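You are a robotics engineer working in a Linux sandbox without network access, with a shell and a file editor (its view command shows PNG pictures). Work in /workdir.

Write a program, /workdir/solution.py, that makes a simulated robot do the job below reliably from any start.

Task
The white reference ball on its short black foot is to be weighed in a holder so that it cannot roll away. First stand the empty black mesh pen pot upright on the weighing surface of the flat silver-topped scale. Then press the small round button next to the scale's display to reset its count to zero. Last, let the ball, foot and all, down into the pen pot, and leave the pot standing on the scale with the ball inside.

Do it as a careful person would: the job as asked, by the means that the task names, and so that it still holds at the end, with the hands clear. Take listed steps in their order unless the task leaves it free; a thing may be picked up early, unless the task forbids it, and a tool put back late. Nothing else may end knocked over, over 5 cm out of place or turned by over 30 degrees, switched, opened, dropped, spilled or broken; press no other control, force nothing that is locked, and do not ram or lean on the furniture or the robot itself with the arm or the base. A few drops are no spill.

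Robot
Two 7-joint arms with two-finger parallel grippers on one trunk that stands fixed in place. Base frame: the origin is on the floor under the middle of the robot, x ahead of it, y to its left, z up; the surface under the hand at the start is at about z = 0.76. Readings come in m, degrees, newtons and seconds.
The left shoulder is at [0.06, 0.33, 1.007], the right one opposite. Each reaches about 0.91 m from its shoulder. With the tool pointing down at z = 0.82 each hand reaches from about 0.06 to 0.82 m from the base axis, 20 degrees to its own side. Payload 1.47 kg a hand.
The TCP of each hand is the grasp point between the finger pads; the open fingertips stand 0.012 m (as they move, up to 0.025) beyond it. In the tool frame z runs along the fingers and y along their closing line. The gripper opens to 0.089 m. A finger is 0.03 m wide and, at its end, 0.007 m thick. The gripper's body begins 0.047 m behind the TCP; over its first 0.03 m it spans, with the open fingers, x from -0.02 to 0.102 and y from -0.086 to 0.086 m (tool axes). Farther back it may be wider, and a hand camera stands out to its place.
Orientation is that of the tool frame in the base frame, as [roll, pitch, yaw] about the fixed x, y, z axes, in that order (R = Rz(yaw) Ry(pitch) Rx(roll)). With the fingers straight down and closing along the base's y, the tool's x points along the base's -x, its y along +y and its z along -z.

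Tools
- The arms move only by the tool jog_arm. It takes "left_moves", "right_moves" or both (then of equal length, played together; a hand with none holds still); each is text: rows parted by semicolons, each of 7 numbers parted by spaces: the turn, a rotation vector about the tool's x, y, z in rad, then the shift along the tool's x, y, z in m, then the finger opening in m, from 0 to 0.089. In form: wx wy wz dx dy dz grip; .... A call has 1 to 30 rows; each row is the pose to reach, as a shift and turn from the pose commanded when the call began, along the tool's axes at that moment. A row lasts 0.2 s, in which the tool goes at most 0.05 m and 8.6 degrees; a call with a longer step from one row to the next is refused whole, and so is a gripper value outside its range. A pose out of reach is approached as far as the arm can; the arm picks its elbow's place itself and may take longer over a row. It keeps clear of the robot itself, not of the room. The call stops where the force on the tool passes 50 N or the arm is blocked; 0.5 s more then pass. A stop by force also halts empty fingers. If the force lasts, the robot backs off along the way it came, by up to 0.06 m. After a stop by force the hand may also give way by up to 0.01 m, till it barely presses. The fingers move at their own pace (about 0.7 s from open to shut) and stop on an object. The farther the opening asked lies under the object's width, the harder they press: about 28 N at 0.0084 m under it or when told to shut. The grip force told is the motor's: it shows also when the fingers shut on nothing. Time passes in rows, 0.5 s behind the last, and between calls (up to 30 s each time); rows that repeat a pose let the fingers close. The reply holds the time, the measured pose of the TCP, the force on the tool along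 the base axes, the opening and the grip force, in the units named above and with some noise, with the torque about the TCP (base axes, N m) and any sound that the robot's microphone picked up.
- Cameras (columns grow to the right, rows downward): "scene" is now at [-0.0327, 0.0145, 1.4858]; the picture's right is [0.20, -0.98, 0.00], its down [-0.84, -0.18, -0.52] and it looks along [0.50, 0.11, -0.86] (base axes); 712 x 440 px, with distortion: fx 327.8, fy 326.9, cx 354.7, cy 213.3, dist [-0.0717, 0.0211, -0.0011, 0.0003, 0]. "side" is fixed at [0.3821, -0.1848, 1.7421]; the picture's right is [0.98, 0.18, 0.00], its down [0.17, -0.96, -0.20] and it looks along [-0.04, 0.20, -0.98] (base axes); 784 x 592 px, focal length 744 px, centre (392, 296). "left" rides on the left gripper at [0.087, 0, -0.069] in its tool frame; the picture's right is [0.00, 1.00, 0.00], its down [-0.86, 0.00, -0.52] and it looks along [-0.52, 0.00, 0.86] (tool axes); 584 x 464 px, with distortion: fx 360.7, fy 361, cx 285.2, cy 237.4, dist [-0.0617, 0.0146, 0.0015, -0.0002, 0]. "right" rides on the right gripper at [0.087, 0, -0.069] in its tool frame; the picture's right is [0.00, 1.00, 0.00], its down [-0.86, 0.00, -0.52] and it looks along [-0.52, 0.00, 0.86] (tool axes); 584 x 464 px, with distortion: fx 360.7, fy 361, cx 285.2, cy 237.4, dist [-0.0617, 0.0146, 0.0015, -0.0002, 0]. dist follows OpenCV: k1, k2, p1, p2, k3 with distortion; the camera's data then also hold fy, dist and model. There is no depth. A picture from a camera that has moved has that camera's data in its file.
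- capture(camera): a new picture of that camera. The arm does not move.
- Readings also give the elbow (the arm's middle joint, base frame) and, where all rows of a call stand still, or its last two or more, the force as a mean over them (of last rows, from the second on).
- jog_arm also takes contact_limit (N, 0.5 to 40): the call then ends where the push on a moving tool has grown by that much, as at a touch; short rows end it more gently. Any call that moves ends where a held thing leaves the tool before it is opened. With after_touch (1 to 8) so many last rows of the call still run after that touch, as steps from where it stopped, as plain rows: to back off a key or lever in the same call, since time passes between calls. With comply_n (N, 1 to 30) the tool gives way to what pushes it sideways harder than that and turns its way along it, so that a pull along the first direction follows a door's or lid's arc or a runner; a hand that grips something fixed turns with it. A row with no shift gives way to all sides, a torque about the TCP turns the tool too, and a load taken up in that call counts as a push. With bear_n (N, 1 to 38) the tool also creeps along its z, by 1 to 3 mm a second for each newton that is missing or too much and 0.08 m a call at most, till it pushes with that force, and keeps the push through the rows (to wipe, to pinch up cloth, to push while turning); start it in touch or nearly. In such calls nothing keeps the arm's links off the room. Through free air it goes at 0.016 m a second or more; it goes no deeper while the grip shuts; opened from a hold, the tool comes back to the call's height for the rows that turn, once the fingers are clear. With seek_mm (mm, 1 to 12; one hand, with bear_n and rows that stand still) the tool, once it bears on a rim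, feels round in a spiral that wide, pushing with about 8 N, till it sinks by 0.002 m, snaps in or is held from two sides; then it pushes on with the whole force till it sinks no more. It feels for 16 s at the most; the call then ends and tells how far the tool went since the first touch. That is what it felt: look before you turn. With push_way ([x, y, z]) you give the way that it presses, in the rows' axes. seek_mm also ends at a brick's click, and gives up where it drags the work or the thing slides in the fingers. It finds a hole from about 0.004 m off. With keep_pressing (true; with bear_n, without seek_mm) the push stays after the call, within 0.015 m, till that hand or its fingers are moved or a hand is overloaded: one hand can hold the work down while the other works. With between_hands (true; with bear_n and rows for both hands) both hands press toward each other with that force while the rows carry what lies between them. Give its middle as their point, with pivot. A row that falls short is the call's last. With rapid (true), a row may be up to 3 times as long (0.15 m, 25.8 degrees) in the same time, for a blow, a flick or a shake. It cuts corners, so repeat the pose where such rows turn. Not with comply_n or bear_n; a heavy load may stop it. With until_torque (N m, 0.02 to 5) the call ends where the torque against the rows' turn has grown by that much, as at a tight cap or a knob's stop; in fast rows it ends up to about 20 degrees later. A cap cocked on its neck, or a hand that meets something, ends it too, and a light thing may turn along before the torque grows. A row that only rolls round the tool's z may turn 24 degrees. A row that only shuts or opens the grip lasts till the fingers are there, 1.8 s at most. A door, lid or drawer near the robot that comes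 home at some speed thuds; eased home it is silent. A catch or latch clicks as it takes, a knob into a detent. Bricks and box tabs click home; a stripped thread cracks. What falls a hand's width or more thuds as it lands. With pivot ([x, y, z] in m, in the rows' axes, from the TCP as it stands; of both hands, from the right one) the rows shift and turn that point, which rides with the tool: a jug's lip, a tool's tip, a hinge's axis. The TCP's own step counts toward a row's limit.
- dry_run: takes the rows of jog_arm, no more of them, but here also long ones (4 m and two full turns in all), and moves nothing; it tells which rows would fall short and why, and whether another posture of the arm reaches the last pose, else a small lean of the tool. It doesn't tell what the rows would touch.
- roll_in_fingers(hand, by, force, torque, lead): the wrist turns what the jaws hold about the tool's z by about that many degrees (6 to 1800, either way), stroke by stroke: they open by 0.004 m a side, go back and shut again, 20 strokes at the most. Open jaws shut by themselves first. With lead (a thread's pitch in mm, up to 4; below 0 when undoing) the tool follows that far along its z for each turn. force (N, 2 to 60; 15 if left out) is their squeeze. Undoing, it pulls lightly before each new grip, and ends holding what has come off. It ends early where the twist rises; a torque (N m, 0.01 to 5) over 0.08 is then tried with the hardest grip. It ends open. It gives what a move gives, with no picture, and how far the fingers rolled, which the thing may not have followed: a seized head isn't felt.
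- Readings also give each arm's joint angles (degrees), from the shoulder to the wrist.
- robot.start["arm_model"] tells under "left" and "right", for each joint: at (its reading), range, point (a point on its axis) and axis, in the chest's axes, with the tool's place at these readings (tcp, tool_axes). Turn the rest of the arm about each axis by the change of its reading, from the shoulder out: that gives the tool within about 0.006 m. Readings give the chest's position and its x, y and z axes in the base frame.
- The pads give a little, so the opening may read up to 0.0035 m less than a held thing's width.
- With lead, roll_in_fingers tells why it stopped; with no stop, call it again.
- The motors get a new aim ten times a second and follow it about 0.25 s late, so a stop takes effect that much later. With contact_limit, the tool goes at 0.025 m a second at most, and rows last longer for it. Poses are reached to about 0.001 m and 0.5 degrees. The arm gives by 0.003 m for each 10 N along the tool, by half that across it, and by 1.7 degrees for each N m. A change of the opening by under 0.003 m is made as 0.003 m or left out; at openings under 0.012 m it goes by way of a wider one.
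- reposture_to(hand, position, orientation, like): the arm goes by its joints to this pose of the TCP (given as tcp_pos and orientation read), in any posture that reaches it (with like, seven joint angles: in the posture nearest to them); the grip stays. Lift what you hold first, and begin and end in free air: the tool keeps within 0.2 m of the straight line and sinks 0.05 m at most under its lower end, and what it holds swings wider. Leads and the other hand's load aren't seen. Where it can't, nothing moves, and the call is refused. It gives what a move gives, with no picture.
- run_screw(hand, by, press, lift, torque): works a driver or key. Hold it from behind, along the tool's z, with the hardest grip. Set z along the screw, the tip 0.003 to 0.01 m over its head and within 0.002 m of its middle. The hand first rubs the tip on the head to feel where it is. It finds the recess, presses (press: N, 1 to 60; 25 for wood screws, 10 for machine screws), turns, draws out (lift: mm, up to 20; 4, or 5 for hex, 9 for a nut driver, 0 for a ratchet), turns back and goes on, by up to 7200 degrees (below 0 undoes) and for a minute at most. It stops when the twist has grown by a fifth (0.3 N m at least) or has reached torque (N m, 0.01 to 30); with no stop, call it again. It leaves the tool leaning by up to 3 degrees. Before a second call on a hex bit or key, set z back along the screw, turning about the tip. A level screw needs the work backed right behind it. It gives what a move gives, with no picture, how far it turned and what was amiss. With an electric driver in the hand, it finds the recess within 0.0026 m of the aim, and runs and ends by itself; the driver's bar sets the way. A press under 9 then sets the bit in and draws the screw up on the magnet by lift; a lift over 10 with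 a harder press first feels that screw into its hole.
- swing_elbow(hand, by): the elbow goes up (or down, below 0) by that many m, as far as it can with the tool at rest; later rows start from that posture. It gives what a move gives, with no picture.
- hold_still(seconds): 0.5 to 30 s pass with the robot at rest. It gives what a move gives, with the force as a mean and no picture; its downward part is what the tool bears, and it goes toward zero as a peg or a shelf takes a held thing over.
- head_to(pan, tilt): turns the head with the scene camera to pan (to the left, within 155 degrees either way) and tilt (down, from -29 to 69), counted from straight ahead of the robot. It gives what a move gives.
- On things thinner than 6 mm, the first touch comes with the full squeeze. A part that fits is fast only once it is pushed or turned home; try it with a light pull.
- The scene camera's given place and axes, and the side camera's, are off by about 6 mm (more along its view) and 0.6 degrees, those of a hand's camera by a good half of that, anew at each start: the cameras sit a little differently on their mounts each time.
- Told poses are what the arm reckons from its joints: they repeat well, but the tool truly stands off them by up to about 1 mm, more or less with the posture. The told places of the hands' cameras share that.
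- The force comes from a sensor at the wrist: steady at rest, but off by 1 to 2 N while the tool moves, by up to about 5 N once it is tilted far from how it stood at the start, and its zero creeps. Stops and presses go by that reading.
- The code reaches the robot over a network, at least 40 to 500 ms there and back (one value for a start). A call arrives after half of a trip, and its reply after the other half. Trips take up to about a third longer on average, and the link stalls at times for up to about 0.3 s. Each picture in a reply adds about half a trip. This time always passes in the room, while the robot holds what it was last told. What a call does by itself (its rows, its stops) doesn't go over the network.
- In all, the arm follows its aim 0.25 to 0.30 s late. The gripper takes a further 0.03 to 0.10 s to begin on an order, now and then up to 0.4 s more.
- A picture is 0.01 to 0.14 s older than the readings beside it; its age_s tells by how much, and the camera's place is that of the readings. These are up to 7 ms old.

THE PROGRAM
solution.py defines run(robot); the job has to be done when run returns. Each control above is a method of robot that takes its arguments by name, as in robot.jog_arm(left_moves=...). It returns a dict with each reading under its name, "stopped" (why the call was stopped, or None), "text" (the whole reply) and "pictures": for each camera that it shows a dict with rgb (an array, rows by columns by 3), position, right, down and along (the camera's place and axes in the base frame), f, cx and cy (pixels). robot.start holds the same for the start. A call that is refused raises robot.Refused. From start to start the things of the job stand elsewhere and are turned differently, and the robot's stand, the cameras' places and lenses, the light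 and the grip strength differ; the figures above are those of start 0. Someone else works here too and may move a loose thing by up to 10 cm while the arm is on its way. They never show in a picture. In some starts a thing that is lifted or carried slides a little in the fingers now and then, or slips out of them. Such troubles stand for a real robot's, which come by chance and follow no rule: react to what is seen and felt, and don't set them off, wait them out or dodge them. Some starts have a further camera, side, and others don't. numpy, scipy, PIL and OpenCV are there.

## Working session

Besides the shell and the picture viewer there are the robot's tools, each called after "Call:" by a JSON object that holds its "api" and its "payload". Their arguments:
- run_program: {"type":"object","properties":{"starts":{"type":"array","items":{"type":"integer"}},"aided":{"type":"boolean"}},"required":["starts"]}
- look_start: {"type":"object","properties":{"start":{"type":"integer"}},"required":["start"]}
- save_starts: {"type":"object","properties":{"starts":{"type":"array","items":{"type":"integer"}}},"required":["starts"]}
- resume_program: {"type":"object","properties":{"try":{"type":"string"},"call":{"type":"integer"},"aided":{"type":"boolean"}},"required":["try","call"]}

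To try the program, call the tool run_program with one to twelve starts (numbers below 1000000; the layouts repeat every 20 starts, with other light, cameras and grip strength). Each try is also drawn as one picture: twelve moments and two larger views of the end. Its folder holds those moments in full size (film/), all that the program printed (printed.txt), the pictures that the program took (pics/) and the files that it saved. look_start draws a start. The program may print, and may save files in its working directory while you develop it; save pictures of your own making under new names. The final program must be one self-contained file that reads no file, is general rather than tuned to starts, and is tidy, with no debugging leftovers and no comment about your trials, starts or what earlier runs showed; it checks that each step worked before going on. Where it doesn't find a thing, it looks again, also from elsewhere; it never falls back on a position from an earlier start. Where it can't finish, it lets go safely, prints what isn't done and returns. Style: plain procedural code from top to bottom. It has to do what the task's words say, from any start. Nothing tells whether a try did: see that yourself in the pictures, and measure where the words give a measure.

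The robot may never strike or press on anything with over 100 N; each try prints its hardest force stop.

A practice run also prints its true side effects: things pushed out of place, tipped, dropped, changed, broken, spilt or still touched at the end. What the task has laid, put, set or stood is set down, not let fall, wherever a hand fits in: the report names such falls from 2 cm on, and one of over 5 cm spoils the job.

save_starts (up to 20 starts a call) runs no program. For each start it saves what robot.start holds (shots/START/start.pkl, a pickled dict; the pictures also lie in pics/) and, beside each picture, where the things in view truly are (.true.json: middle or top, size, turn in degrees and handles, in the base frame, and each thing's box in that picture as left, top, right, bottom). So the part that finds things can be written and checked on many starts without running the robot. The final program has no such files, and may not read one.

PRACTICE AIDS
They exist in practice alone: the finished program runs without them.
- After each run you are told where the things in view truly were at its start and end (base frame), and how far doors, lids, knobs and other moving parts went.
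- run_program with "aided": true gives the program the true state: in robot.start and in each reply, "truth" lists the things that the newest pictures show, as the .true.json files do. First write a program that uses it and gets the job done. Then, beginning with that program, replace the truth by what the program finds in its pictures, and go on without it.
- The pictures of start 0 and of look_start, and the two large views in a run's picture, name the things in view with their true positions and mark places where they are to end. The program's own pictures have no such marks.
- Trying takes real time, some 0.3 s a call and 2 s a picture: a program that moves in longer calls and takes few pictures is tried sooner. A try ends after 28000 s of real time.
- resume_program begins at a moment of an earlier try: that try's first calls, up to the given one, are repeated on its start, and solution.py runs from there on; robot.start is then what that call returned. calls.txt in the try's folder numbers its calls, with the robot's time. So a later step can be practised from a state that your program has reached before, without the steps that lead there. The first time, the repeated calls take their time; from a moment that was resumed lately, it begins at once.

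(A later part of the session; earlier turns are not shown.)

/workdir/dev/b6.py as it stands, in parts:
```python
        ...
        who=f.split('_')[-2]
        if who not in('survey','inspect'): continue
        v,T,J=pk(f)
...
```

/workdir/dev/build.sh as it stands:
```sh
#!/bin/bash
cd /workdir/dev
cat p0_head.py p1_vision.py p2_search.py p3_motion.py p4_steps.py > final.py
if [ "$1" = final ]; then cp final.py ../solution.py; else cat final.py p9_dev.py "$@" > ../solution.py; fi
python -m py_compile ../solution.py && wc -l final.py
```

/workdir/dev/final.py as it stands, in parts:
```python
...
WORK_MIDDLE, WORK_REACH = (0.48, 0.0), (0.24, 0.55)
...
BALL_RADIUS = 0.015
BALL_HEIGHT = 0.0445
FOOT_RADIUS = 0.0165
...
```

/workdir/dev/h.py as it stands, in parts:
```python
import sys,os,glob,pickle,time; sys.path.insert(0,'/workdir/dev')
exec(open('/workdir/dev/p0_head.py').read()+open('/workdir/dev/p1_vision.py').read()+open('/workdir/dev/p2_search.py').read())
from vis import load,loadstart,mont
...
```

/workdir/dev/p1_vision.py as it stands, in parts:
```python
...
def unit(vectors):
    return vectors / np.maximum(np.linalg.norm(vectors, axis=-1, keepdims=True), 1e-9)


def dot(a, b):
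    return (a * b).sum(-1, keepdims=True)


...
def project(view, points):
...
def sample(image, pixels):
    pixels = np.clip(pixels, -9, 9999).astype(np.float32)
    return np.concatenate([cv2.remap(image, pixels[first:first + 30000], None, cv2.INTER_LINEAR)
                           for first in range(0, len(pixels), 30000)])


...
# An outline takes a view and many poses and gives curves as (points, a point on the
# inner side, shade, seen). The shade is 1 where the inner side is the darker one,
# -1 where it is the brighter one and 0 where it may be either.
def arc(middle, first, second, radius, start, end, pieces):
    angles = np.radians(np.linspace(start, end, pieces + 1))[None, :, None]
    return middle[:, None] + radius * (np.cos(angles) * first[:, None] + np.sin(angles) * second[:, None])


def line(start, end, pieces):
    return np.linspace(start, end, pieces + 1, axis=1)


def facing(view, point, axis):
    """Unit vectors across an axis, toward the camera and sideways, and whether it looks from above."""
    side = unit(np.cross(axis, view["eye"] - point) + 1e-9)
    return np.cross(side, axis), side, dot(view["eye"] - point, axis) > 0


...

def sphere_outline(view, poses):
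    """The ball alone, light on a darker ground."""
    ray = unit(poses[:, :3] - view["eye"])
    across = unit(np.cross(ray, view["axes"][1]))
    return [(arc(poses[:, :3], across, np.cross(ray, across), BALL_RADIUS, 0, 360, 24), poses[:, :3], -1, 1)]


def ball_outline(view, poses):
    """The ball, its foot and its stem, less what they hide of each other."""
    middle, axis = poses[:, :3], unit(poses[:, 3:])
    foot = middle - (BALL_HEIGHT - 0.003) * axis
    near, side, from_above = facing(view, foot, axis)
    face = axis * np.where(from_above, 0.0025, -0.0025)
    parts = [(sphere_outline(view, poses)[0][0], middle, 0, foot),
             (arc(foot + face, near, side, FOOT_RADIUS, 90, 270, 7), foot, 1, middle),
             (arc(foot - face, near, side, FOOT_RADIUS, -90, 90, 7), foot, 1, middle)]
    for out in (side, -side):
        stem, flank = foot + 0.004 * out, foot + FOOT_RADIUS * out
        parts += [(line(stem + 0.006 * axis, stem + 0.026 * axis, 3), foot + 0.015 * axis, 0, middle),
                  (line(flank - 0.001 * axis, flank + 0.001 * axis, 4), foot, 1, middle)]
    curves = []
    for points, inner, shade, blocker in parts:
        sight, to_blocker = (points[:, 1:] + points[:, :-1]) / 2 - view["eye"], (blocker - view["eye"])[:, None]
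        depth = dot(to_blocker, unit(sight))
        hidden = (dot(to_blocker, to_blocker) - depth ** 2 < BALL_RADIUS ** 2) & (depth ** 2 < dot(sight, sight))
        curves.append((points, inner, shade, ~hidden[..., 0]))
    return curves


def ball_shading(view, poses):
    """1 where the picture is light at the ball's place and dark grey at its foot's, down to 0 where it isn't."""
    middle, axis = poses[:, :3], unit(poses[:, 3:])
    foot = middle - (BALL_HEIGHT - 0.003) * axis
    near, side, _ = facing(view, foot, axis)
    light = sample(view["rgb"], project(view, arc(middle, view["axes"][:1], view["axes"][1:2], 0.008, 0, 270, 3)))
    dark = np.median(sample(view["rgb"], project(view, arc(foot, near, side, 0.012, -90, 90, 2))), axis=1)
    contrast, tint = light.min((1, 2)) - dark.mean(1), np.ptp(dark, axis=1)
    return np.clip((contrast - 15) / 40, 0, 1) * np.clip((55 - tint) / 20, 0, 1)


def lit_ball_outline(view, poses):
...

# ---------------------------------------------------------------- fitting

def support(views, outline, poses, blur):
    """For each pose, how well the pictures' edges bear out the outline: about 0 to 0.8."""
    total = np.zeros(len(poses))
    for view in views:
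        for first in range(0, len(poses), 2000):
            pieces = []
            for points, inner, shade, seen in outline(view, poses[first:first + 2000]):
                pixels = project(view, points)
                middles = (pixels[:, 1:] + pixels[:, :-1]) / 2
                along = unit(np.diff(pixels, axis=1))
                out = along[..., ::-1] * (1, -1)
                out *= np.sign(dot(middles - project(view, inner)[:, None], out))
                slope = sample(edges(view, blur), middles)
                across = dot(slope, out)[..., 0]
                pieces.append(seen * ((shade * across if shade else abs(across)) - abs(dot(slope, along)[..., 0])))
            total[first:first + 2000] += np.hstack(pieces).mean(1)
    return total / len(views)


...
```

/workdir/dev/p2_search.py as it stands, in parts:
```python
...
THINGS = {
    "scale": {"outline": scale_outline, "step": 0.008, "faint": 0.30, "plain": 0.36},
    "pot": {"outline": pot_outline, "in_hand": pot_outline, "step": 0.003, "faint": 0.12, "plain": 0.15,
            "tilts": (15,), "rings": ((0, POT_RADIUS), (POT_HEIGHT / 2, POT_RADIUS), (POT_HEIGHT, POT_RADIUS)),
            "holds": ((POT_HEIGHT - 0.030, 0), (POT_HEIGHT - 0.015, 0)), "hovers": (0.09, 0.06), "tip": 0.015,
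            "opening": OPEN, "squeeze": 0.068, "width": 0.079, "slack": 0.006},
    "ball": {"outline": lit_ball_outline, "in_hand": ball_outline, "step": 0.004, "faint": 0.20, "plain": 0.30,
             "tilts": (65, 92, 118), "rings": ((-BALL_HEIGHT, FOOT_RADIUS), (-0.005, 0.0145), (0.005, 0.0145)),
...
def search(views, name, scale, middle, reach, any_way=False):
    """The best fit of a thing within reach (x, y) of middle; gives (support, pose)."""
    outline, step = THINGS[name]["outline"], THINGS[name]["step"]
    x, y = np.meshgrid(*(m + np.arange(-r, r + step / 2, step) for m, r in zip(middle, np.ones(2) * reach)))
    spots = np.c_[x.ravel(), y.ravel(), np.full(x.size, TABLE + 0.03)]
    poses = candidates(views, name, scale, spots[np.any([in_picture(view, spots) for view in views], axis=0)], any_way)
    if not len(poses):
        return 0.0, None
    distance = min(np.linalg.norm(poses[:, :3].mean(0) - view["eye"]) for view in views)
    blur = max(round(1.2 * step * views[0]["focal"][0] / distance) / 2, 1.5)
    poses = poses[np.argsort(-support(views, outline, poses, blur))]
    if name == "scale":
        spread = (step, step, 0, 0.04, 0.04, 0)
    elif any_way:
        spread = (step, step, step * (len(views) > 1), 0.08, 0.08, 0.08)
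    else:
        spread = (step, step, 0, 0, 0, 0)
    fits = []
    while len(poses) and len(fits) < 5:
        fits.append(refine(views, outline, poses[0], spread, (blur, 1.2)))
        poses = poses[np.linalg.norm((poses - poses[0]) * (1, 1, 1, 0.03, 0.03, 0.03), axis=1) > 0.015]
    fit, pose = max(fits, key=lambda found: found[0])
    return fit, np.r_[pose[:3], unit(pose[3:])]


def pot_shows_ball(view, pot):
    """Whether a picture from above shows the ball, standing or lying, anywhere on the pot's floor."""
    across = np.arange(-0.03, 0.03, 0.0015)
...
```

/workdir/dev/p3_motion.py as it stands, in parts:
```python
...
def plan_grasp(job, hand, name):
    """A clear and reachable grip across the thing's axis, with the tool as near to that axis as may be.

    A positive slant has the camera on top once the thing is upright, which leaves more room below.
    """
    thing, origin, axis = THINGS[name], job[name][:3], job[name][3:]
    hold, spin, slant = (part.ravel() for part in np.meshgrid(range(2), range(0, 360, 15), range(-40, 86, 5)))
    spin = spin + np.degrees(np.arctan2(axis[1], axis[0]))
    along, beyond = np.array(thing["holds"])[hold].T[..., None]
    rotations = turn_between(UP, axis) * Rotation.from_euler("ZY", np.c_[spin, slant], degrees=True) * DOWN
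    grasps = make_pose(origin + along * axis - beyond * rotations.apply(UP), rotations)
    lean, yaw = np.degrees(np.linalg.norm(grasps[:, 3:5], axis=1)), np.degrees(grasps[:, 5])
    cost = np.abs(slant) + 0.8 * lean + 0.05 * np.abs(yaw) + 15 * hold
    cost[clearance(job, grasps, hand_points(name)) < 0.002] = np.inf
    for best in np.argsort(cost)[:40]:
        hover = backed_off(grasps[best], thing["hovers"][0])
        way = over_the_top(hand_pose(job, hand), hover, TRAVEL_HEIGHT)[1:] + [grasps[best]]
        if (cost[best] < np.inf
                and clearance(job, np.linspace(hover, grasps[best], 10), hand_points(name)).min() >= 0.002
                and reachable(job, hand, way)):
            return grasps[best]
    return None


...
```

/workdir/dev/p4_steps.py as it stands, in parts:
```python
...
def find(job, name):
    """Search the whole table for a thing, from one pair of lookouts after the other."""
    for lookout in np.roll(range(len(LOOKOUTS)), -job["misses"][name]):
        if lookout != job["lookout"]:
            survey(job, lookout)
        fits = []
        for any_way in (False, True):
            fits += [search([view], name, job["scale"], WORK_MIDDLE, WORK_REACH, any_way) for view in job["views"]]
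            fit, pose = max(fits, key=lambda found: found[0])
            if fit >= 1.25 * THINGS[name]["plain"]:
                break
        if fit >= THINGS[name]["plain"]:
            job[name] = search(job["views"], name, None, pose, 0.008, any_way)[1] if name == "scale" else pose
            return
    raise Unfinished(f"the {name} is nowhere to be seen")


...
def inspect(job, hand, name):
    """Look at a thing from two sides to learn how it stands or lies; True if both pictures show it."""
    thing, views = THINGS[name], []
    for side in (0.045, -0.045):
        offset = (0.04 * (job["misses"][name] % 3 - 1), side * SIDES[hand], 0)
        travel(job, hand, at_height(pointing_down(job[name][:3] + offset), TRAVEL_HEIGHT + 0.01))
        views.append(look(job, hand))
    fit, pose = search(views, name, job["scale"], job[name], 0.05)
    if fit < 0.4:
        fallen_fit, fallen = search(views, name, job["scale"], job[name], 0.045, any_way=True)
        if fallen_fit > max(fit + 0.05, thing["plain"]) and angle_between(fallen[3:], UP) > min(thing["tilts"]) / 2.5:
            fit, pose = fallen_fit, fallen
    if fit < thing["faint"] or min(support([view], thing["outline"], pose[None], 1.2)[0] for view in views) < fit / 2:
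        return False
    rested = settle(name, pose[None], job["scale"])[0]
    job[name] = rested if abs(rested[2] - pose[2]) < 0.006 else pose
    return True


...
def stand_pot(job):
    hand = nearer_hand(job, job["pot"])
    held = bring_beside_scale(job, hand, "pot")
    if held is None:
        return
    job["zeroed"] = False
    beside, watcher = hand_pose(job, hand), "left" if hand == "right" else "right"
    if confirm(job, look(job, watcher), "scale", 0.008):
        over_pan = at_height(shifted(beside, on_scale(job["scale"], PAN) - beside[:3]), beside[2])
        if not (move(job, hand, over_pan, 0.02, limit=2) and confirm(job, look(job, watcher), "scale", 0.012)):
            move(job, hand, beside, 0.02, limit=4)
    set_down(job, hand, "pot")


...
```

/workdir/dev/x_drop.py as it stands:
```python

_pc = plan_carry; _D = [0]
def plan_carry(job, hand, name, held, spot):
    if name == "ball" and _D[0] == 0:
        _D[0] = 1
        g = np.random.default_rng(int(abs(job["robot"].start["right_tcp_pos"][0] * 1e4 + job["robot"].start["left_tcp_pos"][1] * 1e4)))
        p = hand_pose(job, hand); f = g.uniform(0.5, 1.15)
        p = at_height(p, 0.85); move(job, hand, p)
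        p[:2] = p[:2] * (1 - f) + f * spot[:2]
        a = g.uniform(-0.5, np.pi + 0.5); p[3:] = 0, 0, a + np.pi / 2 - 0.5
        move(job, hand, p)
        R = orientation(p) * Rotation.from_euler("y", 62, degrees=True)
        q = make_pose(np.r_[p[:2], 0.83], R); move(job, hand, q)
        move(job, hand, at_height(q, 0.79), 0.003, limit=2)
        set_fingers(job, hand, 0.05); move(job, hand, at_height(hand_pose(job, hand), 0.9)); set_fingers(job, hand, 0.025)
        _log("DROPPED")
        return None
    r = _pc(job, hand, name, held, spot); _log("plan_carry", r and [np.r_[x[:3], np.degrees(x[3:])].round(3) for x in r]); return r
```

```bash
cd /workdir/dev && python - <<'E'
s=open('p1_vision.py').read()
a=s.index('def sphere_outline'); b=s.index('# ---------------------------------------------------------------- fitting')
s=s[:a]+'''def sphere_outline(view, poses):
    """The ball alone, light on a darker ground."""
    ray = unit(poses[:, :3] - view["eye"])
    across = unit(np.cross(ray, view["axes"][1]))
    return [(arc(poses[:, :3], across, np.cross(ray, across), BALL_RADIUS, 0, 360, 24), poses[:, :3], -1, 1)]


def foot_frame(view, poses):
    """The middle of the ball's foot and its axis, followed by how it faces the camera."""
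    axis = unit(poses[:, 3:])
    foot = poses[:, :3] - (BALL_HEIGHT - 0.003) * axis
    return (foot, axis) + facing(view, foot, axis)


def foot_outline(view, poses):
    """The near side of the ball's foot, which shows plainly even between the fingers."""
    foot, axis, near, side, from_above = foot_frame(view, poses)
    return [(arc(foot - axis * np.where(from_above, 0.0025, -0.0025), near, side, FOOT_RADIUS, -90, 90, 9), foot, 1, 1)]


def ball_shading(view, poses):
    """1 where the picture is light at the ball's place and dark grey at its foot's, down to 0 where it isn't."""
    foot, _, near, side, _ = foot_frame(view, poses)
    light = arc(poses[:, :3], view["axes"][:1], view["axes"][1:2], 0.008, 0, 270, 3)
    light = sample(view["rgb"], project(view, light)).min((1, 2))
    dark = np.median(sample(view["rgb"], project(view, arc(foot, near, side, 0.0135, -70, 70, 2))), axis=1)
    return np.clip((light - dark.mean(1) - 15) / 40, 0, 1) * np.clip((55 - np.ptp(dark, axis=1)) / 20, 0, 1)


def in_line(view, points, middle, normal, radius):
    """Which pieces of a curve lie on a line of sight that meets a disc."""
    rays, offset = (points[:, 1:] + points[:, :-1]) / 2 - view["eye"], (middle - view["eye"])[:, None]
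    hits = rays * dot(offset, normal[:, None]) / (dot(rays, normal[:, None]) + 1e-9)
    return np.linalg.norm(hits - offset, axis=-1) < radius


def ball_outline(view, poses):
    """The ball, its foot and its stem, less what they hide of each other.

    The ball's own edge weighs little against the table, which may come out just as white.
    """
    middle = poses[:, :3]
    foot, axis, near, side, from_above = foot_frame(view, poses)
    face = foot + axis * np.where(from_above, 0.0025, -0.0025)
    parts = foot_outline(view, poses) + [(arc(face, near, side, FOOT_RADIUS, 90, 270, 9), foot, 1, 1)]
    for out in (side, -side):
        stem, flank = foot + 0.004 * out, foot + FOOT_RADIUS * out
        parts += [(line(stem + 0.006 * axis, stem + 0.026 * axis, 4), foot + 0.015 * axis, 0, 2),
                  (line(flank - 0.001 * axis, flank + 0.001 * axis, 2), foot, 1, 2)]
    weights = [weight * ~(from_above & in_line(view, points, middle, middle - view["eye"], BALL_RADIUS))
               for points, _, _, weight in parts]
    parts += sphere_outline(view, poses)
    weights.append(np.where(in_line(view, parts[-1][0], face, axis, FOOT_RADIUS), 1.5 * from_above, 0.6))
    share = (ball_shading(view, poses) / np.hstack(weights).mean(1))[:, None]
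    return [part[:3] + (share * weight,) for part, weight in zip(parts, weights)]


'''+s[b:]
s=s.replace('''# inner side, shade, seen). The shade''','''# inner side, shade, weight). The shade''').replace("for points, inner, shade, seen in outline(","for points, inner, shade, weight in outline(").replace("pieces.append(seen * (","pieces.append(weight * (")
open('p1_vision.py','w').write(s)
s=open('p2_search.py').read()
s=s.replace('"outline": lit_ball_outline, "in_hand": ball_outline','"outline": ball_outline, "in_hand": foot_outline').replace('"faint": 0.20, "plain": 0.30','"faint": 0.22, "plain": 0.28')
open('p2_search.py','w').write(s)
s=open('p3_motion.py').read()
s=s.replace('range(-40, 86, 5)','range(-40, 76, 5)').replace('np.abs(slant) + 0.8 * lean','np.abs(slant) + 1.5 * lean')
open('p3_motion.py','w').write(s)
s=open('p4_steps.py').read()
s=s.replace('''        fits = []
        for any_way in (False, True):
            fits += [search([view], name, job["scale"], WORK_MIDDLE, WORK_REACH, any_way) for view in job["views"]]
            fit, pose = max(fits, key=lambda found: found[0])
            if fit >= 1.25 * THINGS[name]["plain"]:
                break
        if fit >= THINGS[name]["plain"]:
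            job[name] = search(job["views"], name, None, pose, 0.008, any_way)[1] if name == "scale" else pose
            return
''','''        for any_way in (False, True):
            fit, pose = max((search([view], name, job["scale"], WORK_MIDDLE, WORK_REACH, any_way)
                             for view in job["views"]), key=lambda found: found[0])
            if fit >= THINGS[name]["plain"]:
                job[name] = search(job["views"], name, None, pose, 0.008, any_way)[1] if name == "scale" else pose
                return
''')
s=s.replace('max(fit + 0.05, thing["plain"])','max(fit + 0.05, 0.35)')
open('p4_steps.py','w').write(s)
E
sed -i 's/lit_ball_outline/ball_outline/' h.py; sed -i "s/if who not in('survey','inspect'): continue/if who not in('survey','inspect','grip'): continue/" b6.py; rm b6_set.pk; python b6.py -
```

```text
  grip          n 58 p10 0.47 med 0.53 err med 1.0 p90 2.0 max 6.2 | 0.43 08start13/20 0.43 08start24/28 0.43 08start17/20 0.44 08start17/19
  grip lying    n  6 p10 0.48 med 0.56 err med 2.0 p90 3.2 max 3.3 | 0.48 12start29/39 0.51 12start27/43 0.52 12start29/38 0.56 12start30/32
  inspect       n 60 p10 0.44 med 0.50 err med 1.5 p90 2.7 max 4.3 | 0.41 09start21/17 0.41 08start21/25 0.42 08start14/17 0.42 08start14/18
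  inspect lying n 37 p10 0.44 med 0.52 err med 1.4 p90 2.7 max 6.0 | 0.38 12start29/36 0.39 08start21/32 0.43 08start21/49 0.44 08start21/65
  survey        n 34 p10 0.42 med 0.49 err med 2.0 p90 4.3 max 8.4 | 0.41 12start31/33 0.41 12start31/55 0.42 10start25/01 0.42 08start21/01
  survey lying  n 18 p10 0.37 med 0.50 err med 2.7 p90 5.1 max 7.2 | 0.33 08start21/42 0.37 12start29/34 0.37 10start27/10 0.40 10start27/56
  false 0 0.18 1227/19 [-0.17 -0.37] 0.18 1025/88 [-0.11  0.07] 0.16 1231/16 [-0.1  -0.01] 0.16 1231/15 [-0.1   0.04] 0.16 1025/15 [-0.1   0.03]
  false 1 0.35 0821/42 [ 0.08 -0.1 ] 0.32 1231/16 [0.06 0.09] 0.28 0821/19 [ 0.16 -0.11] 0.27 1231/22 [ 0.23 -0.25] 0.26 0821/20 [ 0.23 -0.25]
```

```bash
cd /workdir/runs && for d in 010_start27 012_start27 012_start29; do echo == $d; awk '/>>> zero_scale/{exit} 1' $d/log.txt | grep  "TRUTH\|<<< depth\|<<< grip\|>>>\|confirm\|FALSE\|fingers" | cut -c1-170; done
```

```text
== 010_start27
   3.9 fingers left 0.089 0.0887 0.0
   6.0 fingers right 0.089 0.0887 0.0
   6.0 >>> stand_pot
  23.4   confirm pot fit 0.52 moved [ 0.3 -0.2] err [-1.3  0.2 -0. ] tilt 0/0
  24.9   confirm pot fit 0.43 moved [ 0.6 -0. ] err [-0.7  0.1 -0. ] tilt 0/0
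  30.7 fingers right 0.068 0.0795 27.9
  30.7 <<< grip [-0.0009  0.0003  0.0679  0.0017  0.     -1.    ]
  30.7 <<< depth_in_hand 0.002500000000000009
  34.1    TRUTH pen pot [0.581, -0.102, 0.809] tilt 0
  34.1 <<< depth_in_hand 0.03550000000000004
  34.1 >>> set_down
  35.7 move r [ 0.5852 -0.1025  0.8586] [-0.  0. -0.] miss [-0.6  0.1 78.6] lim 3 F [-0.5, 0.0, 1.0] w 0.0785 FALSE stopped in row 2 (right hand): the force on the tool c
  37.0 fingers right 0.089 0.0887 0.0
  42.0 >>> stand_pot
  58.3   confirm pot fit 0.51 moved [0.  0.3] err [-1.4  0.1 -0. ] tilt 0/0
  59.8   confirm pot fit 0.43 moved [0.8 0.1] err [-0.6  0.1 -0. ] tilt 0/0
  65.7 fingers right 0.068 0.0785 28.0
  65.7 <<< grip [-0.0006  0.0001  0.0683 -0.     -0.0052 -1.    ]
  65.7 <<< depth_in_hand -0.0014999999999999944
  68.4    TRUTH pen pot [0.586, -0.101, 0.809] tilt 0
  68.4 <<< depth_in_hand 0.031500000000000035
  68.4 >>> set_down
  70.1 move r [ 0.5851 -0.1013  0.859 ] [-0. -0.  0.] miss [ 0.2 -0.1 79. ] lim 3 F [-0.2, -0.2, 0.8] w 0.0772 FALSE stopped in row 2 (right hand): the force on the tool 
  71.4 fingers right 0.089 0.0887 0.1
  76.4 >>> stand_pot
  92.3   confirm pot fit 0.51 moved [-0.2  0.3] err [-1.5  0.3 -0. ] tilt 0/0
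  93.8   confirm pot fit 0.39 moved [-0.4 -0.3] err [-1.9 -0.1 -0. ] tilt 0/0
  99.8 fingers right 0.068 0.0772 25.4
  99.8 <<< grip [ 0.0009 -0.0003  0.0683 -0.007   0.     -1.    ]
  99.8 <<< depth_in_hand -0.001999999999999995
 102.5    TRUTH pen pot [0.589, -0.101, 0.839] tilt 0
 102.5 <<< depth_in_hand -0.0014999999999999944
 102.5   confirm scale fit 0.62 moved [ 0.8 -0.2] err [ 0.6 -1.4  0. ] tilt 90/0
 110.2    TRUTH pen pot [0.589, 0.049, 0.839] tilt 0
 110.2   confirm scale fit 0.53 moved [-0.9 -0.8] err [-0.3 -2.3  0. ] tilt 90/0
 110.2 >>> set_down
 112.7 move r [0.5878 0.0488 0.8462] [ 0. -0.  0.] miss [ 0.2  0.3 66.2] lim 3 F [0.2, 0.1, 0.1] w 0.0772 FALSE stopped in row 6 (right hand): the force on the tool chang
 114.1 fingers right 0.089 0.0887 0.1
 119.4    TRUTH pen pot [0.59, 0.049, 0.827] tilt 0
== 012_start27
   3.8 fingers left 0.089 0.0887 0.0
   5.9 fingers right 0.089 0.0887 0.0
   5.9 >>> stand_pot
  22.0   confirm pot fit 0.53 moved [ 0.6 -0.2] err [-1.2 -0.2 -0. ] tilt 0/0
  23.5   confirm pot fit 0.44 moved [0.6 0.1] err [-0.6 -0.1 -0. ] tilt 0/0
  29.4 fingers right 0.068 0.0795 27.8
  29.4 <<< grip [-0.0002  0.0003  0.0676  0.      0.     -1.    ]
  29.4 <<< depth_in_hand 0.002500000000000009
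  33.2    TRUTH pen pot [0.587, -0.101, 0.809] tilt 0
  33.2 <<< depth_in_hand 0.031500000000000035
  33.2 >>> set_down
  34.7 move r [ 0.5861 -0.1019  0.8579] [-0.  0.  0.] miss [-0.4 -0.4 77.9] lim 3 F [-0.6, -0.3, 0.9] w 0.0788 FALSE stopped in row 2 (right hand): the force on the tool 
  36.1 fingers right 0.089 0.0887 0.1
  40.8 >>> stand_pot
  55.9   confirm pot fit 0.51 moved [1.1 0.3] err [-1.2  0.6 -0. ] tilt 0/0
  57.5   confirm pot fit 0.42 moved [0.  0.2] err [-1.2  0.7 -0. ] tilt 0/0
  63.6 fingers right 0.068 0.0785 28.0
  63.6 <<< grip [ 0.0004  0.      0.0689  0.      0.     -1.    ]
  63.6 <<< depth_in_hand 0.0020000000000000087
  65.5    TRUTH pen pot [0.587, -0.101, 0.839] tilt 0
  65.5 <<< depth_in_hand 0.0010000000000000078
  65.5   confirm scale fit 0.63 moved [ 0.5 -0.5] err [ 0.1 -1.9  0. ] tilt 90/0
  69.4 move r [ 0.5871 -0.0564  0.8591] [ 0. -0. -0.] miss [  -1.  -104.2    1. ] lim 2 F [0.0, -0.2, 0.1] w 0.0795 FALSE stopped in row 3 (right hand): the force on the 
  71.9 >>> set_down
  73.9 move r [ 0.5854 -0.101   0.8452] [-0.  0. -0.] miss [ 0.1  1.  65.2] lim 3 F [0.1, 0.2, 0.1] w 0.0793 FALSE stopped in row 6 (right hand): the force on the tool ch
  75.2 fingers right 0.089 0.0887 0.0
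  80.3    TRUTH pen pot [0.586, -0.099, 0.809] tilt 0
  80.3 >>> stand_pot
  98.3   confirm pot fit 0.52 moved [ 0.5 -0.1] err [-1.5 -0.2 -0. ] tilt 0/0
 100.0   confirm pot fit 0.38 moved [-0.4  0.1] err [-2.  -0.1 -0. ] tilt 0/0
 106.1 fingers right 0.068 0.0772 24.7
 106.1 <<< grip [-0.0001  0.0008  0.0673  0.0017 -0.0052 -1.    ]
 106.1 <<< depth_in_hand -0.0014999999999999944
 108.9    TRUTH pen pot [0.587, -0.102, 0.839] tilt 0
 108.9 <<< depth_in_hand -0.0014999999999999944
 108.9   confirm scale fit 0.64 moved [ 0.3 -0.2] err [-0.1 -1.9 -0. ] tilt 90/0
 116.6    TRUTH pen pot [0.59, 0.048, 0.839] tilt 0
 116.6   confirm scale fit 0.54 moved [ 0.1 -0.1] err [-0. -2. -0.] tilt 90/0
 116.6 >>> set_down
 119.2 move r [0.5891 0.0477 0.8456] [-0.  0.  0.] miss [ 0.4 -0.6 65.6] lim 3 F [0.1, 0.2, 0.4] w 0.0772 FALSE stopped in row 6 (right hand): the force on the tool chang
 120.5 fingers right 0.089 0.0887 0.0
 126.3    TRUTH pen pot [0.59, 0.048, 0.827] tilt 0
== 012_start29
   4.0 fingers left 0.089 0.0888 0.1
   6.0 fingers right 0.089 0.0888 0.1
   6.0 >>> stand_pot
  22.9   confirm pot fit 0.55 moved [-0.2 -0.1] err [ 0.3  0.2 -0. ] tilt 0/0
  24.3   confirm pot fit 0.46 moved [ 0.2 -0.4] err [ 0.5 -0.2 -0. ] tilt 0/0
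  30.1 fingers right 0.068 0.0799 23.6
  30.1 <<< grip [-0.0003  0.0005  0.0683  0.     -0.0017 -1.    ]
  30.1 <<< depth_in_hand -0.0004999999999999935
  34.0    TRUTH pen pot [0.488, -0.15, 0.838] tilt 0
  34.0 <<< depth_in_hand 6.938893903907228e-18
  34.0   confirm scale fit 0.61 moved [-1.  -2.3] err [ 0.2 -1.6 -0. ] tilt 90/0
  41.5    TRUTH pen pot [0.488, -0.001, 0.837] tilt 0
  41.5   confirm scale fit 0.56 moved [0.2 0.1] err [ 0.5 -1.5 -0. ] tilt 90/0
  41.5 >>> set_down
  43.8 move r [ 0.4885 -0.0015  0.8465] [-0.  0.  0.] miss [ 0.  -0.2 66.5] lim 3 F [-0.3, 0.3, 0.2] w 0.0799 FALSE stopped in row 6 (right hand): the force on the tool c
  45.2 fingers right 0.089 0.0888 0.1
  50.0    TRUTH pen pot [0.488, -0.001, 0.827] tilt 0
```

```bash
cd /workdir/dev && sed -i 's/move(job, hand, over_pan, 0.02, limit=2)/move(job, hand, over_pan, 0.02, limit=3)/' p4_steps.py && ./build.sh x_drop.py && cat > lg.sh <<'E'
#!/bin/bash
# lg.sh dir [from-pattern]
awk -v p="${2:-.}" '$0~p{f=1} f' /workdir/runs/$1/log.txt | grep "TRUTH\|<<< insp\|<<< grip None\|<<< depth\|<<< plan_grasp\|>>>\|confirm\|plan_carry\|FALSE\|search ball 2 0.045\|<<< ball_in\|<<< disp" | cut -c1-${3:-150}
E
chmod +x lg.sh
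```

```text
843 final.py
```

Call:
{"api": "run_program", "payload": {"starts": [27,29,31,32,33,34], "aided": true}}

```text
start 27: the program ran to its end; ended at 240 s after 136 calls; force stops 0; side effects: none; picture: runs/013_start27/film.png
truly, at the start (base frame, m): pen pot middle [0.488, -0.149, 0.809], turned -144.0 degrees; bench scale pan top [0.588, 0.05, 0.778], turned -90.0 degrees; bench scale tare button middle [0.484, -0.005, 0.779], slid to -0.0 (shut 0.0, open 0.002); reference sphere middle [0.477, 0.276, 0.789], turned -114.0 degrees; bench scale middle [0.57, 0.05, 0.769], turned -90.0 degrees
truly, at the end (base frame, m): pen pot middle [0.588, 0.048, 0.827], turned -144.0 degrees; bench scale pan top [0.588, 0.05, 0.778], turned -90.0 degrees; bench scale tare button middle [0.484, -0.005, 0.779], slid to -0.0 (shut 0.0, open 0.002); reference sphere middle [0.589, 0.048, 0.811], turned -131.0 degrees; bench scale middle [0.57, 0.05, 0.769], turned -90.0 degrees
truly, parts that move: bench scale tare button slides from 0 (shut) to 2 (open) mm: -0 at the start, -0 to 1.5 on the way, -0 at the end; scan button slides from 0 (shut) to 3 (open) mm: -0 at the start, -0 to -0 on the way, -0 at the end
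Done: the pot stands on the zeroed scale with the ball inside.

start 29: the program ran to its end; ended at 917 s after 314 calls; force stops 0; side effects: none; picture: runs/013_start29/film.png
truly, at the start (base frame, m): pen pot middle [0.463, -0.272, 0.809], turned -91.0 degrees; bench scale pan top [0.488, 0.0, 0.778], turned -90.0 degrees; bench scale tare button middle [0.384, -0.055, 0.779], slid to -0.0 (shut 0.0, open 0.002); reference sphere middle [0.322, 0.168, 0.789], turned -100.0 degrees; bench scale middle [0.47, 0.0, 0.769], turned -90.0 degrees; broken bronze impeller middle [0.645, -0.23, 0.774], turned -90.0 degrees
truly, at the end (base frame, m): pen pot middle [0.489, -0.002, 0.827], turned -91.0 degrees; bench scale pan top [0.488, 0.0, 0.778], turned -90.0 degrees; bench scale tare button middle [0.384, -0.055, 0.779], slid to -0.0 (shut 0.0, open 0.002); reference sphere middle [0.509, 0.122, 0.775], turned 22.0 degrees; bench scale middle [0.47, 0.0, 0.769], turned -90.0 degrees; broken bronze impeller middle [0.645, -0.23, 0.774], turned -90.0 degrees; cast bracket middle [0.65, -0.125, 0.785], turned -70.0 degrees
truly, parts that move: bench scale tare button slides from 0 (shut) to 2 (open) mm: -0 at the start, -0 to 1.5 on the way, -0 at the end; scan button slides from 0 (shut) to 3 (open) mm: -0 at the start, -0 to -0 on the way, -0 at the end
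Not done: letting the ball into the pot (a step keeps failing).

start 31: the program ran to its end; ended at 269 s after 151 calls; force stops 0; side effects: none; picture: runs/013_start31/film.png
truly, at the start (base frame, m): pen pot middle [0.434, -0.31, 0.809], turned -71.0 degrees; bench scale pan top [0.488, 0.0, 0.778], turned -90.0 degrees; bench scale tare button middle [0.384, -0.055, 0.779], slid to -0.0 (shut 0.0, open 0.002); reference sphere middle [0.362, 0.226, 0.789], turned -72.0 degrees; bench scale middle [0.47, 0.0, 0.769], turned -90.0 degrees
truly, at the end (base frame, m): pen pot middle [0.491, 0.005, 0.827], turned -75.0 degrees; bench scale pan top [0.488, 0.0, 0.778], turned -90.0 degrees; bench scale tare button middle [0.384, -0.055, 0.779], slid to -0.0 (shut 0.0, open 0.002); reference sphere middle [0.492, 0.01, 0.811], turned -167.0 degrees; bench scale middle [0.47, 0.0, 0.769], turned -90.0 degrees; broken bronze impeller middle [0.645, -0.23, 0.774], turned -90.0 degrees; cast bracket middle [0.65, -0.125, 0.785], turned -70.0 degrees
truly, parts that move: bench scale tare button slides from 0 (shut) to 2 (open) mm: -0 at the start, -0 to 1.7 on the way, -0 at the end; scan button slides from 0 (shut) to 3 (open) mm: -0 at the start, -0 to -0 on the way, -0 at the end
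Done: the pot stands on the zeroed scale with the ball inside.

start 32: the program ran to its end; ended at 244 s after 152 calls; force stops 0; side effects: none; picture: runs/013_start32/film.png
truly, at the start (base frame, m): pen pot middle [0.57, -0.342, 0.809], turned -164.0 degrees; bench scale pan top [0.588, 0.0, 0.778], turned -90.0 degrees; bench scale tare button middle [0.484, -0.055, 0.779], slid to -0.0 (shut 0.0, open 0.002); reference sphere middle [0.539, 0.29, 0.789], turned 109.0 degrees; bench scale middle [0.57, 0.0, 0.769], turned -90.0 degrees
truly, at the end (base frame, m): pen pot middle [0.587, -0.003, 0.827], turned -163.0 degrees; bench scale pan top [0.588, 0.0, 0.778], turned -90.0 degrees; bench scale tare button middle [0.484, -0.055, 0.779], slid to -0.0 (shut 0.0, open 0.002); reference sphere middle [0.587, -0.005, 0.811], turned 25.0 degrees; bench scale middle [0.57, 0.0, 0.769], turned -90.0 degrees
truly, parts that move: bench scale tare button slides from 0 (shut) to 2 (open) mm: -0 at the start, -0 to 1.6 on the way, -0 at the end; scan button slides from 0 (shut) to 3 (open) mm: -0 at the start, -0 to -0 on the way, -0 at the end
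Done: the pot stands on the zeroed scale with the ball inside.

start 33: the program ran to its end; ended at 349 s after 186 calls; force stops 0; side effects: none; picture: runs/013_start33/film.png
truly, at the start (base frame, m): pen pot middle [0.584, -0.208, 0.809], turned -78.0 degrees; bench scale pan top [0.588, -0.05, 0.778], turned -90.0 degrees; bench scale tare button middle [0.484, -0.105, 0.779], slid to -0.0 (shut 0.0, open 0.002); reference sphere middle [0.497, 0.159, 0.789], turned -121.0 degrees; bench scale middle [0.57, -0.05, 0.769], turned -90.0 degrees
truly, at the end (base frame, m): pen pot middle [0.589, -0.053, 0.827], turned -77.0 degrees; bench scale pan top [0.588, -0.05, 0.778], turned -90.0 degrees; bench scale tare button middle [0.484, -0.105, 0.779], slid to -0.0 (shut 0.0, open 0.002); reference sphere middle [0.586, -0.053, 0.811], turned 179.0 degrees; bench scale middle [0.57, -0.05, 0.769], turned -90.0 degrees
truly, parts that move: bench scale tare button slides from 0 (shut) to 2 (open) mm: -0 at the start, -0 to 1.4 on the way, -0 at the end; scan button slides from 0 (shut) to 3 (open) mm: -0 at the start, -0 to -0 on the way, -0 at the end
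Done: the pot stands on the zeroed scale with the ball inside.

start 34: the program ran to its end; ended at 988 s after 561 calls; force stops 0; side effects: none; picture: runs/013_start34/film.png
truly, at the start (base frame, m): pen pot middle [0.414, -0.241, 0.809], turned -64.0 degrees; bench scale pan top [0.538, 0.0, 0.778], turned -90.0 degrees; bench scale tare button middle [0.434, -0.055, 0.779], slid to -0.0 (shut 0.0, open 0.002); reference sphere middle [0.376, 0.167, 0.789], turned -56.0 degrees; bench scale middle [0.52, 0.0, 0.769], turned -90.0 degrees
truly, at the end (base frame, m): pen pot middle [0.539, 0.002, 0.827], turned -68.0 degrees; bench scale pan top [0.538, 0.0, 0.778], turned -90.0 degrees; bench scale tare button middle [0.434, -0.055, 0.779], slid to -0.0 (shut 0.0, open 0.002); reference sphere middle [0.594, 0.152, 0.775], turned -89.0 degrees; bench scale middle [0.52, 0.0, 0.769], turned -90.0 degrees
truly, parts that move: bench scale tare button slides from 0 (shut) to 2 (open) mm: -0 at the start, -0 to 1.6 on the way, -0 at the end; scan button slides from 0 (shut) to 3 (open) mm: -0 at the start, -0 to -0 on the way, -0 at the end
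Not done: letting the ball into the pot (a step keeps failing).
```

```bash
cd /workdir/dev && ./lg.sh 013_start29 DROPPED | head -22; echo; ./lg.sh 013_start34 DROPPED 230 | head -36; echo; ./lg.sh 013_start33 DROPPED 230 | head -30
```

```text
 123.1 >>> set_down
 133.8    TRUTH reference sphere [0.509, 0.122, 0.775] tilt 91
 133.8 >>> lower_ball
 154.7   search ball 2 0.045 True fit 0.40 [ 0.5019  0.1361  0.7777 -0.4168  0.9057  0.077 ] err [-0.9  0.5  1.5] tilt 86/91 2.7s
 154.7 <<< inspect True
 154.7 <<< plan_grasp [ 0.5007  0.1386  0.7951 -0.1678 -0.0772  5.1437]
 170.3   confirm ball fit 0.27 moved [-1.5  5.1] err [-2.4  5.6  3.7] tilt 86/91
 170.3 <<< grip None
 181.8 >>> lower_ball
 204.9   search ball 2 0.045 True fit 0.38 [ 0.5004  0.1359  0.7791 -0.4293  0.8972  0.1037] err [-2.2  0.4  2.5] tilt 84/91 2.2s
 204.9 <<< inspect True
 204.9 <<< plan_grasp [ 0.4993  0.1381  0.7963 -0.1424 -0.0681  5.1587]
 219.2   confirm ball fit 0.22 moved [-0.2  5.4] err [-2.4  5.8  4.5] tilt 84/91
 219.2 <<< grip None
 230.8 >>> lower_ball
 255.2   search ball 2 0.045 True fit 0.38 [ 0.5003  0.136   0.7802 -0.4232  0.9004  0.1011] err [-2.3  0.5  3.6] tilt 84/91 2.1s
 255.2 <<< inspect True
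 255.2 <<< plan_grasp [ 0.4993  0.1383  0.7962 -0.1453 -0.0683  5.1518]
 269.6   confirm ball fit 0.23 moved [0. 5.] err [-2.3  5.5  4.4] tilt 84/91
 269.6 <<< grip None
 281.1 >>> lower_ball
 305.3   search ball 2 0.045 True fit 0.38 [ 0.4999  0.1355  0.78   -0.4167  0.9025  0.1087] err [-2.8  0.   3.4] tilt 84/91 3.0s

 111.9 >>> set_down
 123.6    TRUTH reference sphere [0.544, 0.13, 0.775] tilt 92
 123.6 >>> lower_ball
 147.8   search ball 2 0.045 True fit 0.51 [ 0.5313  0.14    0.7764 -0.7694  0.6263  0.1253] err [-1.2  0.6 -0.5] tilt 83/92 1.7s
 147.8 <<< inspect True
 147.8 <<< plan_grasp [ 0.5297  0.1413  0.7973 -0.086  -0.1056 -0.6833]
 156.8   confirm ball fit 0.32 moved [-4.6  2.4] err [-5.8  3.   5.1] tilt 83/92
 156.8 <<< grip None
 161.0 >>> lower_ball
 183.8   search ball 2 0.045 True fit 0.49 [ 0.531   0.1394  0.7773 -0.7655  0.6315  0.1236] err [-1.5 -0.1  0.5] tilt 83/92 2.3s
 183.8 <<< inspect True
 183.8 <<< plan_grasp [ 0.5294  0.1407  0.7972 -0.0877 -0.1063 -0.6898]
 191.3   confirm ball fit 0.34 moved [-4.5  3.2] err [-6.   3.1  5. ] tilt 83/92
 191.3 <<< grip None
 195.5 >>> lower_ball
 225.2   search ball 2 0.045 True fit 0.51 [ 0.5307  0.1396  0.7781 -0.7696  0.6263  0.1244] err [-1.8  0.2  1.3] tilt 83/92 2.1s
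 225.2 <<< inspect True
 225.2 <<< plan_grasp [ 0.529   0.1409  0.7973 -0.0866 -0.1063 -0.6831]
 232.6   confirm ball fit 0.32 moved [-4.   2.9] err [-5.8  3.1  5. ] tilt 83/92
 232.6 <<< grip None
 238.0 >>> lower_ball
 263.3   search ball 2 0.045 True fit 0.51 [ 0.5323  0.1391  0.7751 -0.7654  0.6307  0.1283] err [-0.2 -0.4 -1.8] tilt 83/92 2.5s
 263.3 <<< inspect True
 263.3 <<< plan_grasp [ 0.5308  0.1404  0.7905 -0.0847 -0.1028 -0.6892]
 270.8   confirm ball fit 0.39 moved [-1.1  0.5] err [-1.3  0.  -1.8] tilt 83/92
 272.5   confirm ball fit 0.47 moved [-0.7  0. ] err [-2.   0.1 -1.8] tilt 83/92
 277.9 <<< depth_in_hand -0.0014999999999999944
 277.9 plan_carry [array([  0.529,   0.141,   0.839,  -4.799,  -6.022, -39.293]), array([  0.535,   0.162,   0.839, -70.238, -26.098, 110.602]), array([  0.535,   0.162,   0.839, -70.238, -26.098, 110.602])]
 280.4 move l [0.529  0.1406 0.8391] [ -5.  -6. -39.] miss [ 0.4 -0.5  0.2] lim None F [-0.4, -0.2, -0.9] w 0.0265 FALSE stopped in row 3 (left hand): the held thing left the tool; the commanded pose is now the 
 280.4 >>> set_down
 287.0    TRUTH reference sphere [0.533, 0.137, 0.775] tilt 92
 287.0 >>> lower_ball
 308.0   search ball 2 0.045 True fit 0.50 [ 0.5216  0.1476  0.7764 -0.7037  0.6952  0.1463] err [-0.8  0.1 -0.8] tilt 82/92 2.5s
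 308.0 <<< inspect True
 308.0 <<< plan_grasp [ 0.5204  0.1488  0.7918 -0.0808 -0.0818 -0.7793]
 316.0   confirm ball fit 0.39 moved [-0.9  0.6] err [-1.7  0.7 -0.8] tilt 82/92

 145.9 >>> set_down
 160.4    TRUTH reference sphere [0.588, 0.175, 0.775] tilt 92
 160.4 >>> lower_ball
 181.7   search ball 2 0.045 True fit 0.53 [ 0.5815  0.1598  0.7753 -0.4021 -0.9109  0.093 ] err [-0.5 -1.5 -1.1] tilt 85/92 4.9s
 181.7 <<< inspect True
 181.7 <<< plan_grasp [ 0.5805  0.1574  0.7958  0.1543 -0.0681  1.1551]
 190.4   confirm ball fit 0.45 moved [-0.8 -1.8] err [-1.3 -3.4  4.2] tilt 85/92
 192.1   confirm ball fit 0.43 moved [-0.6  0.1] err [-1.9 -3.2  4.2] tilt 85/92
 197.7 <<< depth_in_hand 0.004500000000000011
 197.7 plan_carry [array([ 0.578,  0.156,  0.838,  8.743, -3.966, 66.192]), array([  0.583,   0.111,   0.838, -69.945, -27.242, 111.274]), array([  0.583,   0.111,   0.838, -69.945, -27.242, 111.274])]
 204.7 >>> set_down
 207.9 move l [0.5876 0.1143 0.8212] [-70. -29. 110.] miss [ 4.6  3.1 41.2] lim 3 F [0.4, -0.3, -1.5] w 0.0291 FALSE stopped in row 12 (left hand): the arm was blocked (forearm on something outside); the com
 219.5    TRUTH reference sphere [0.594, 0.1, 0.789] tilt 0
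 219.5 >>> lower_ball
 234.9 <<< inspect True
 234.9 <<< plan_grasp [ 0.5919  0.0988  0.82    0.     -0.      0.    ]
 240.1   confirm ball fit 0.53 moved [0.9 0.5] err [-1.2 -0.7  0.5] tilt 0/0
 242.0   confirm ball fit 0.53 moved [-0.5 -0.1] err [-1.7 -0.8  0.5] tilt 0/0
 247.6 <<< depth_in_hand -0.001999999999999995
 247.6 plan_carry [array([ 0.592,  0.099,  0.85 , -0.1  , -0.   ,  0.1  ]), array([ 0.589,  0.097,  0.85 , -0.1  , -0.   ,  0.1  ]), array([ 0.589,  0.097,  0.85 , -0.1  , -0.   ,  0.1  ])]
 250.9    TRUTH reference sphere [0.591, 0.097, 0.82] tilt 0
 250.9 <<< depth_in_hand -0.0024999999999999953
 254.8 move l [ 0.5884 -0.0311  0.9545] [-0. -0.  0.] miss [ 0.3 20.6  0.1] lim None F [0.0, 0.2, -1.0] w 0.0291 FALSE 
 259.4 >>> set_down
 262.8 move l [0.5895 0.0961 0.8202] [-0. -0.  0.] miss [ 0.6 -0.6 40.2] lim 3 F [0.4, 0.0, 0.4] w 0.0291 FALSE stopped in row 13 (left hand): the force on the tool changed by as much as was asked; the 
 269.8    TRUTH reference sphere [0.592, 0.096, 0.789] tilt 0
 294.9 <<< ball_in_pot False
 294.9 >>> lower_ball
 300.0 <<< inspect True
 300.0 <<< plan_grasp [ 0.5896  0.095   0.82    0.     -0.      0.    ]
```

```bash
cd /workdir/dev; ls; cat build.sh; wc -l p*.py
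```

```text
acc.py
acc2.py
b1.py
b2.py
b3.py
b4.py
b5.pk
b5.py
b6.py
b6_set.pk
base.py
build.sh
core0.py
e1.py
e2.py
e3.py
e4.py
final.py
fingers.py
fitdims.py
h.py
lg.sh
m1.py
m2.py
m3.py
m4.py
m5.py
m6.py
models.py
montage.py
mp.py
ov.py
p0_head.py
p1_vision.py
p2_search.py
p3_motion.py
p4_steps.py
p9_dev.py
scan.py
t.py
t1.py
t2.py
v1.py
vis.py
x_drop.py
x_reach.py
#!/bin/bash
cd /workdir/dev
cat p0_head.py p1_vision.py p2_search.py p3_motion.py p4_steps.py > final.py
if [ "$1" = final ]; then cp final.py ../solution.py; else cat final.py p9_dev.py "$@" > ../solution.py; fi
python -m py_compile ../solution.py && wc -l final.py
   41 p0_head.py
  250 p1_vision.py
  105 p2_search.py
  169 p3_motion.py
  278 p4_steps.py
   57 p9_dev.py
  900 total
```

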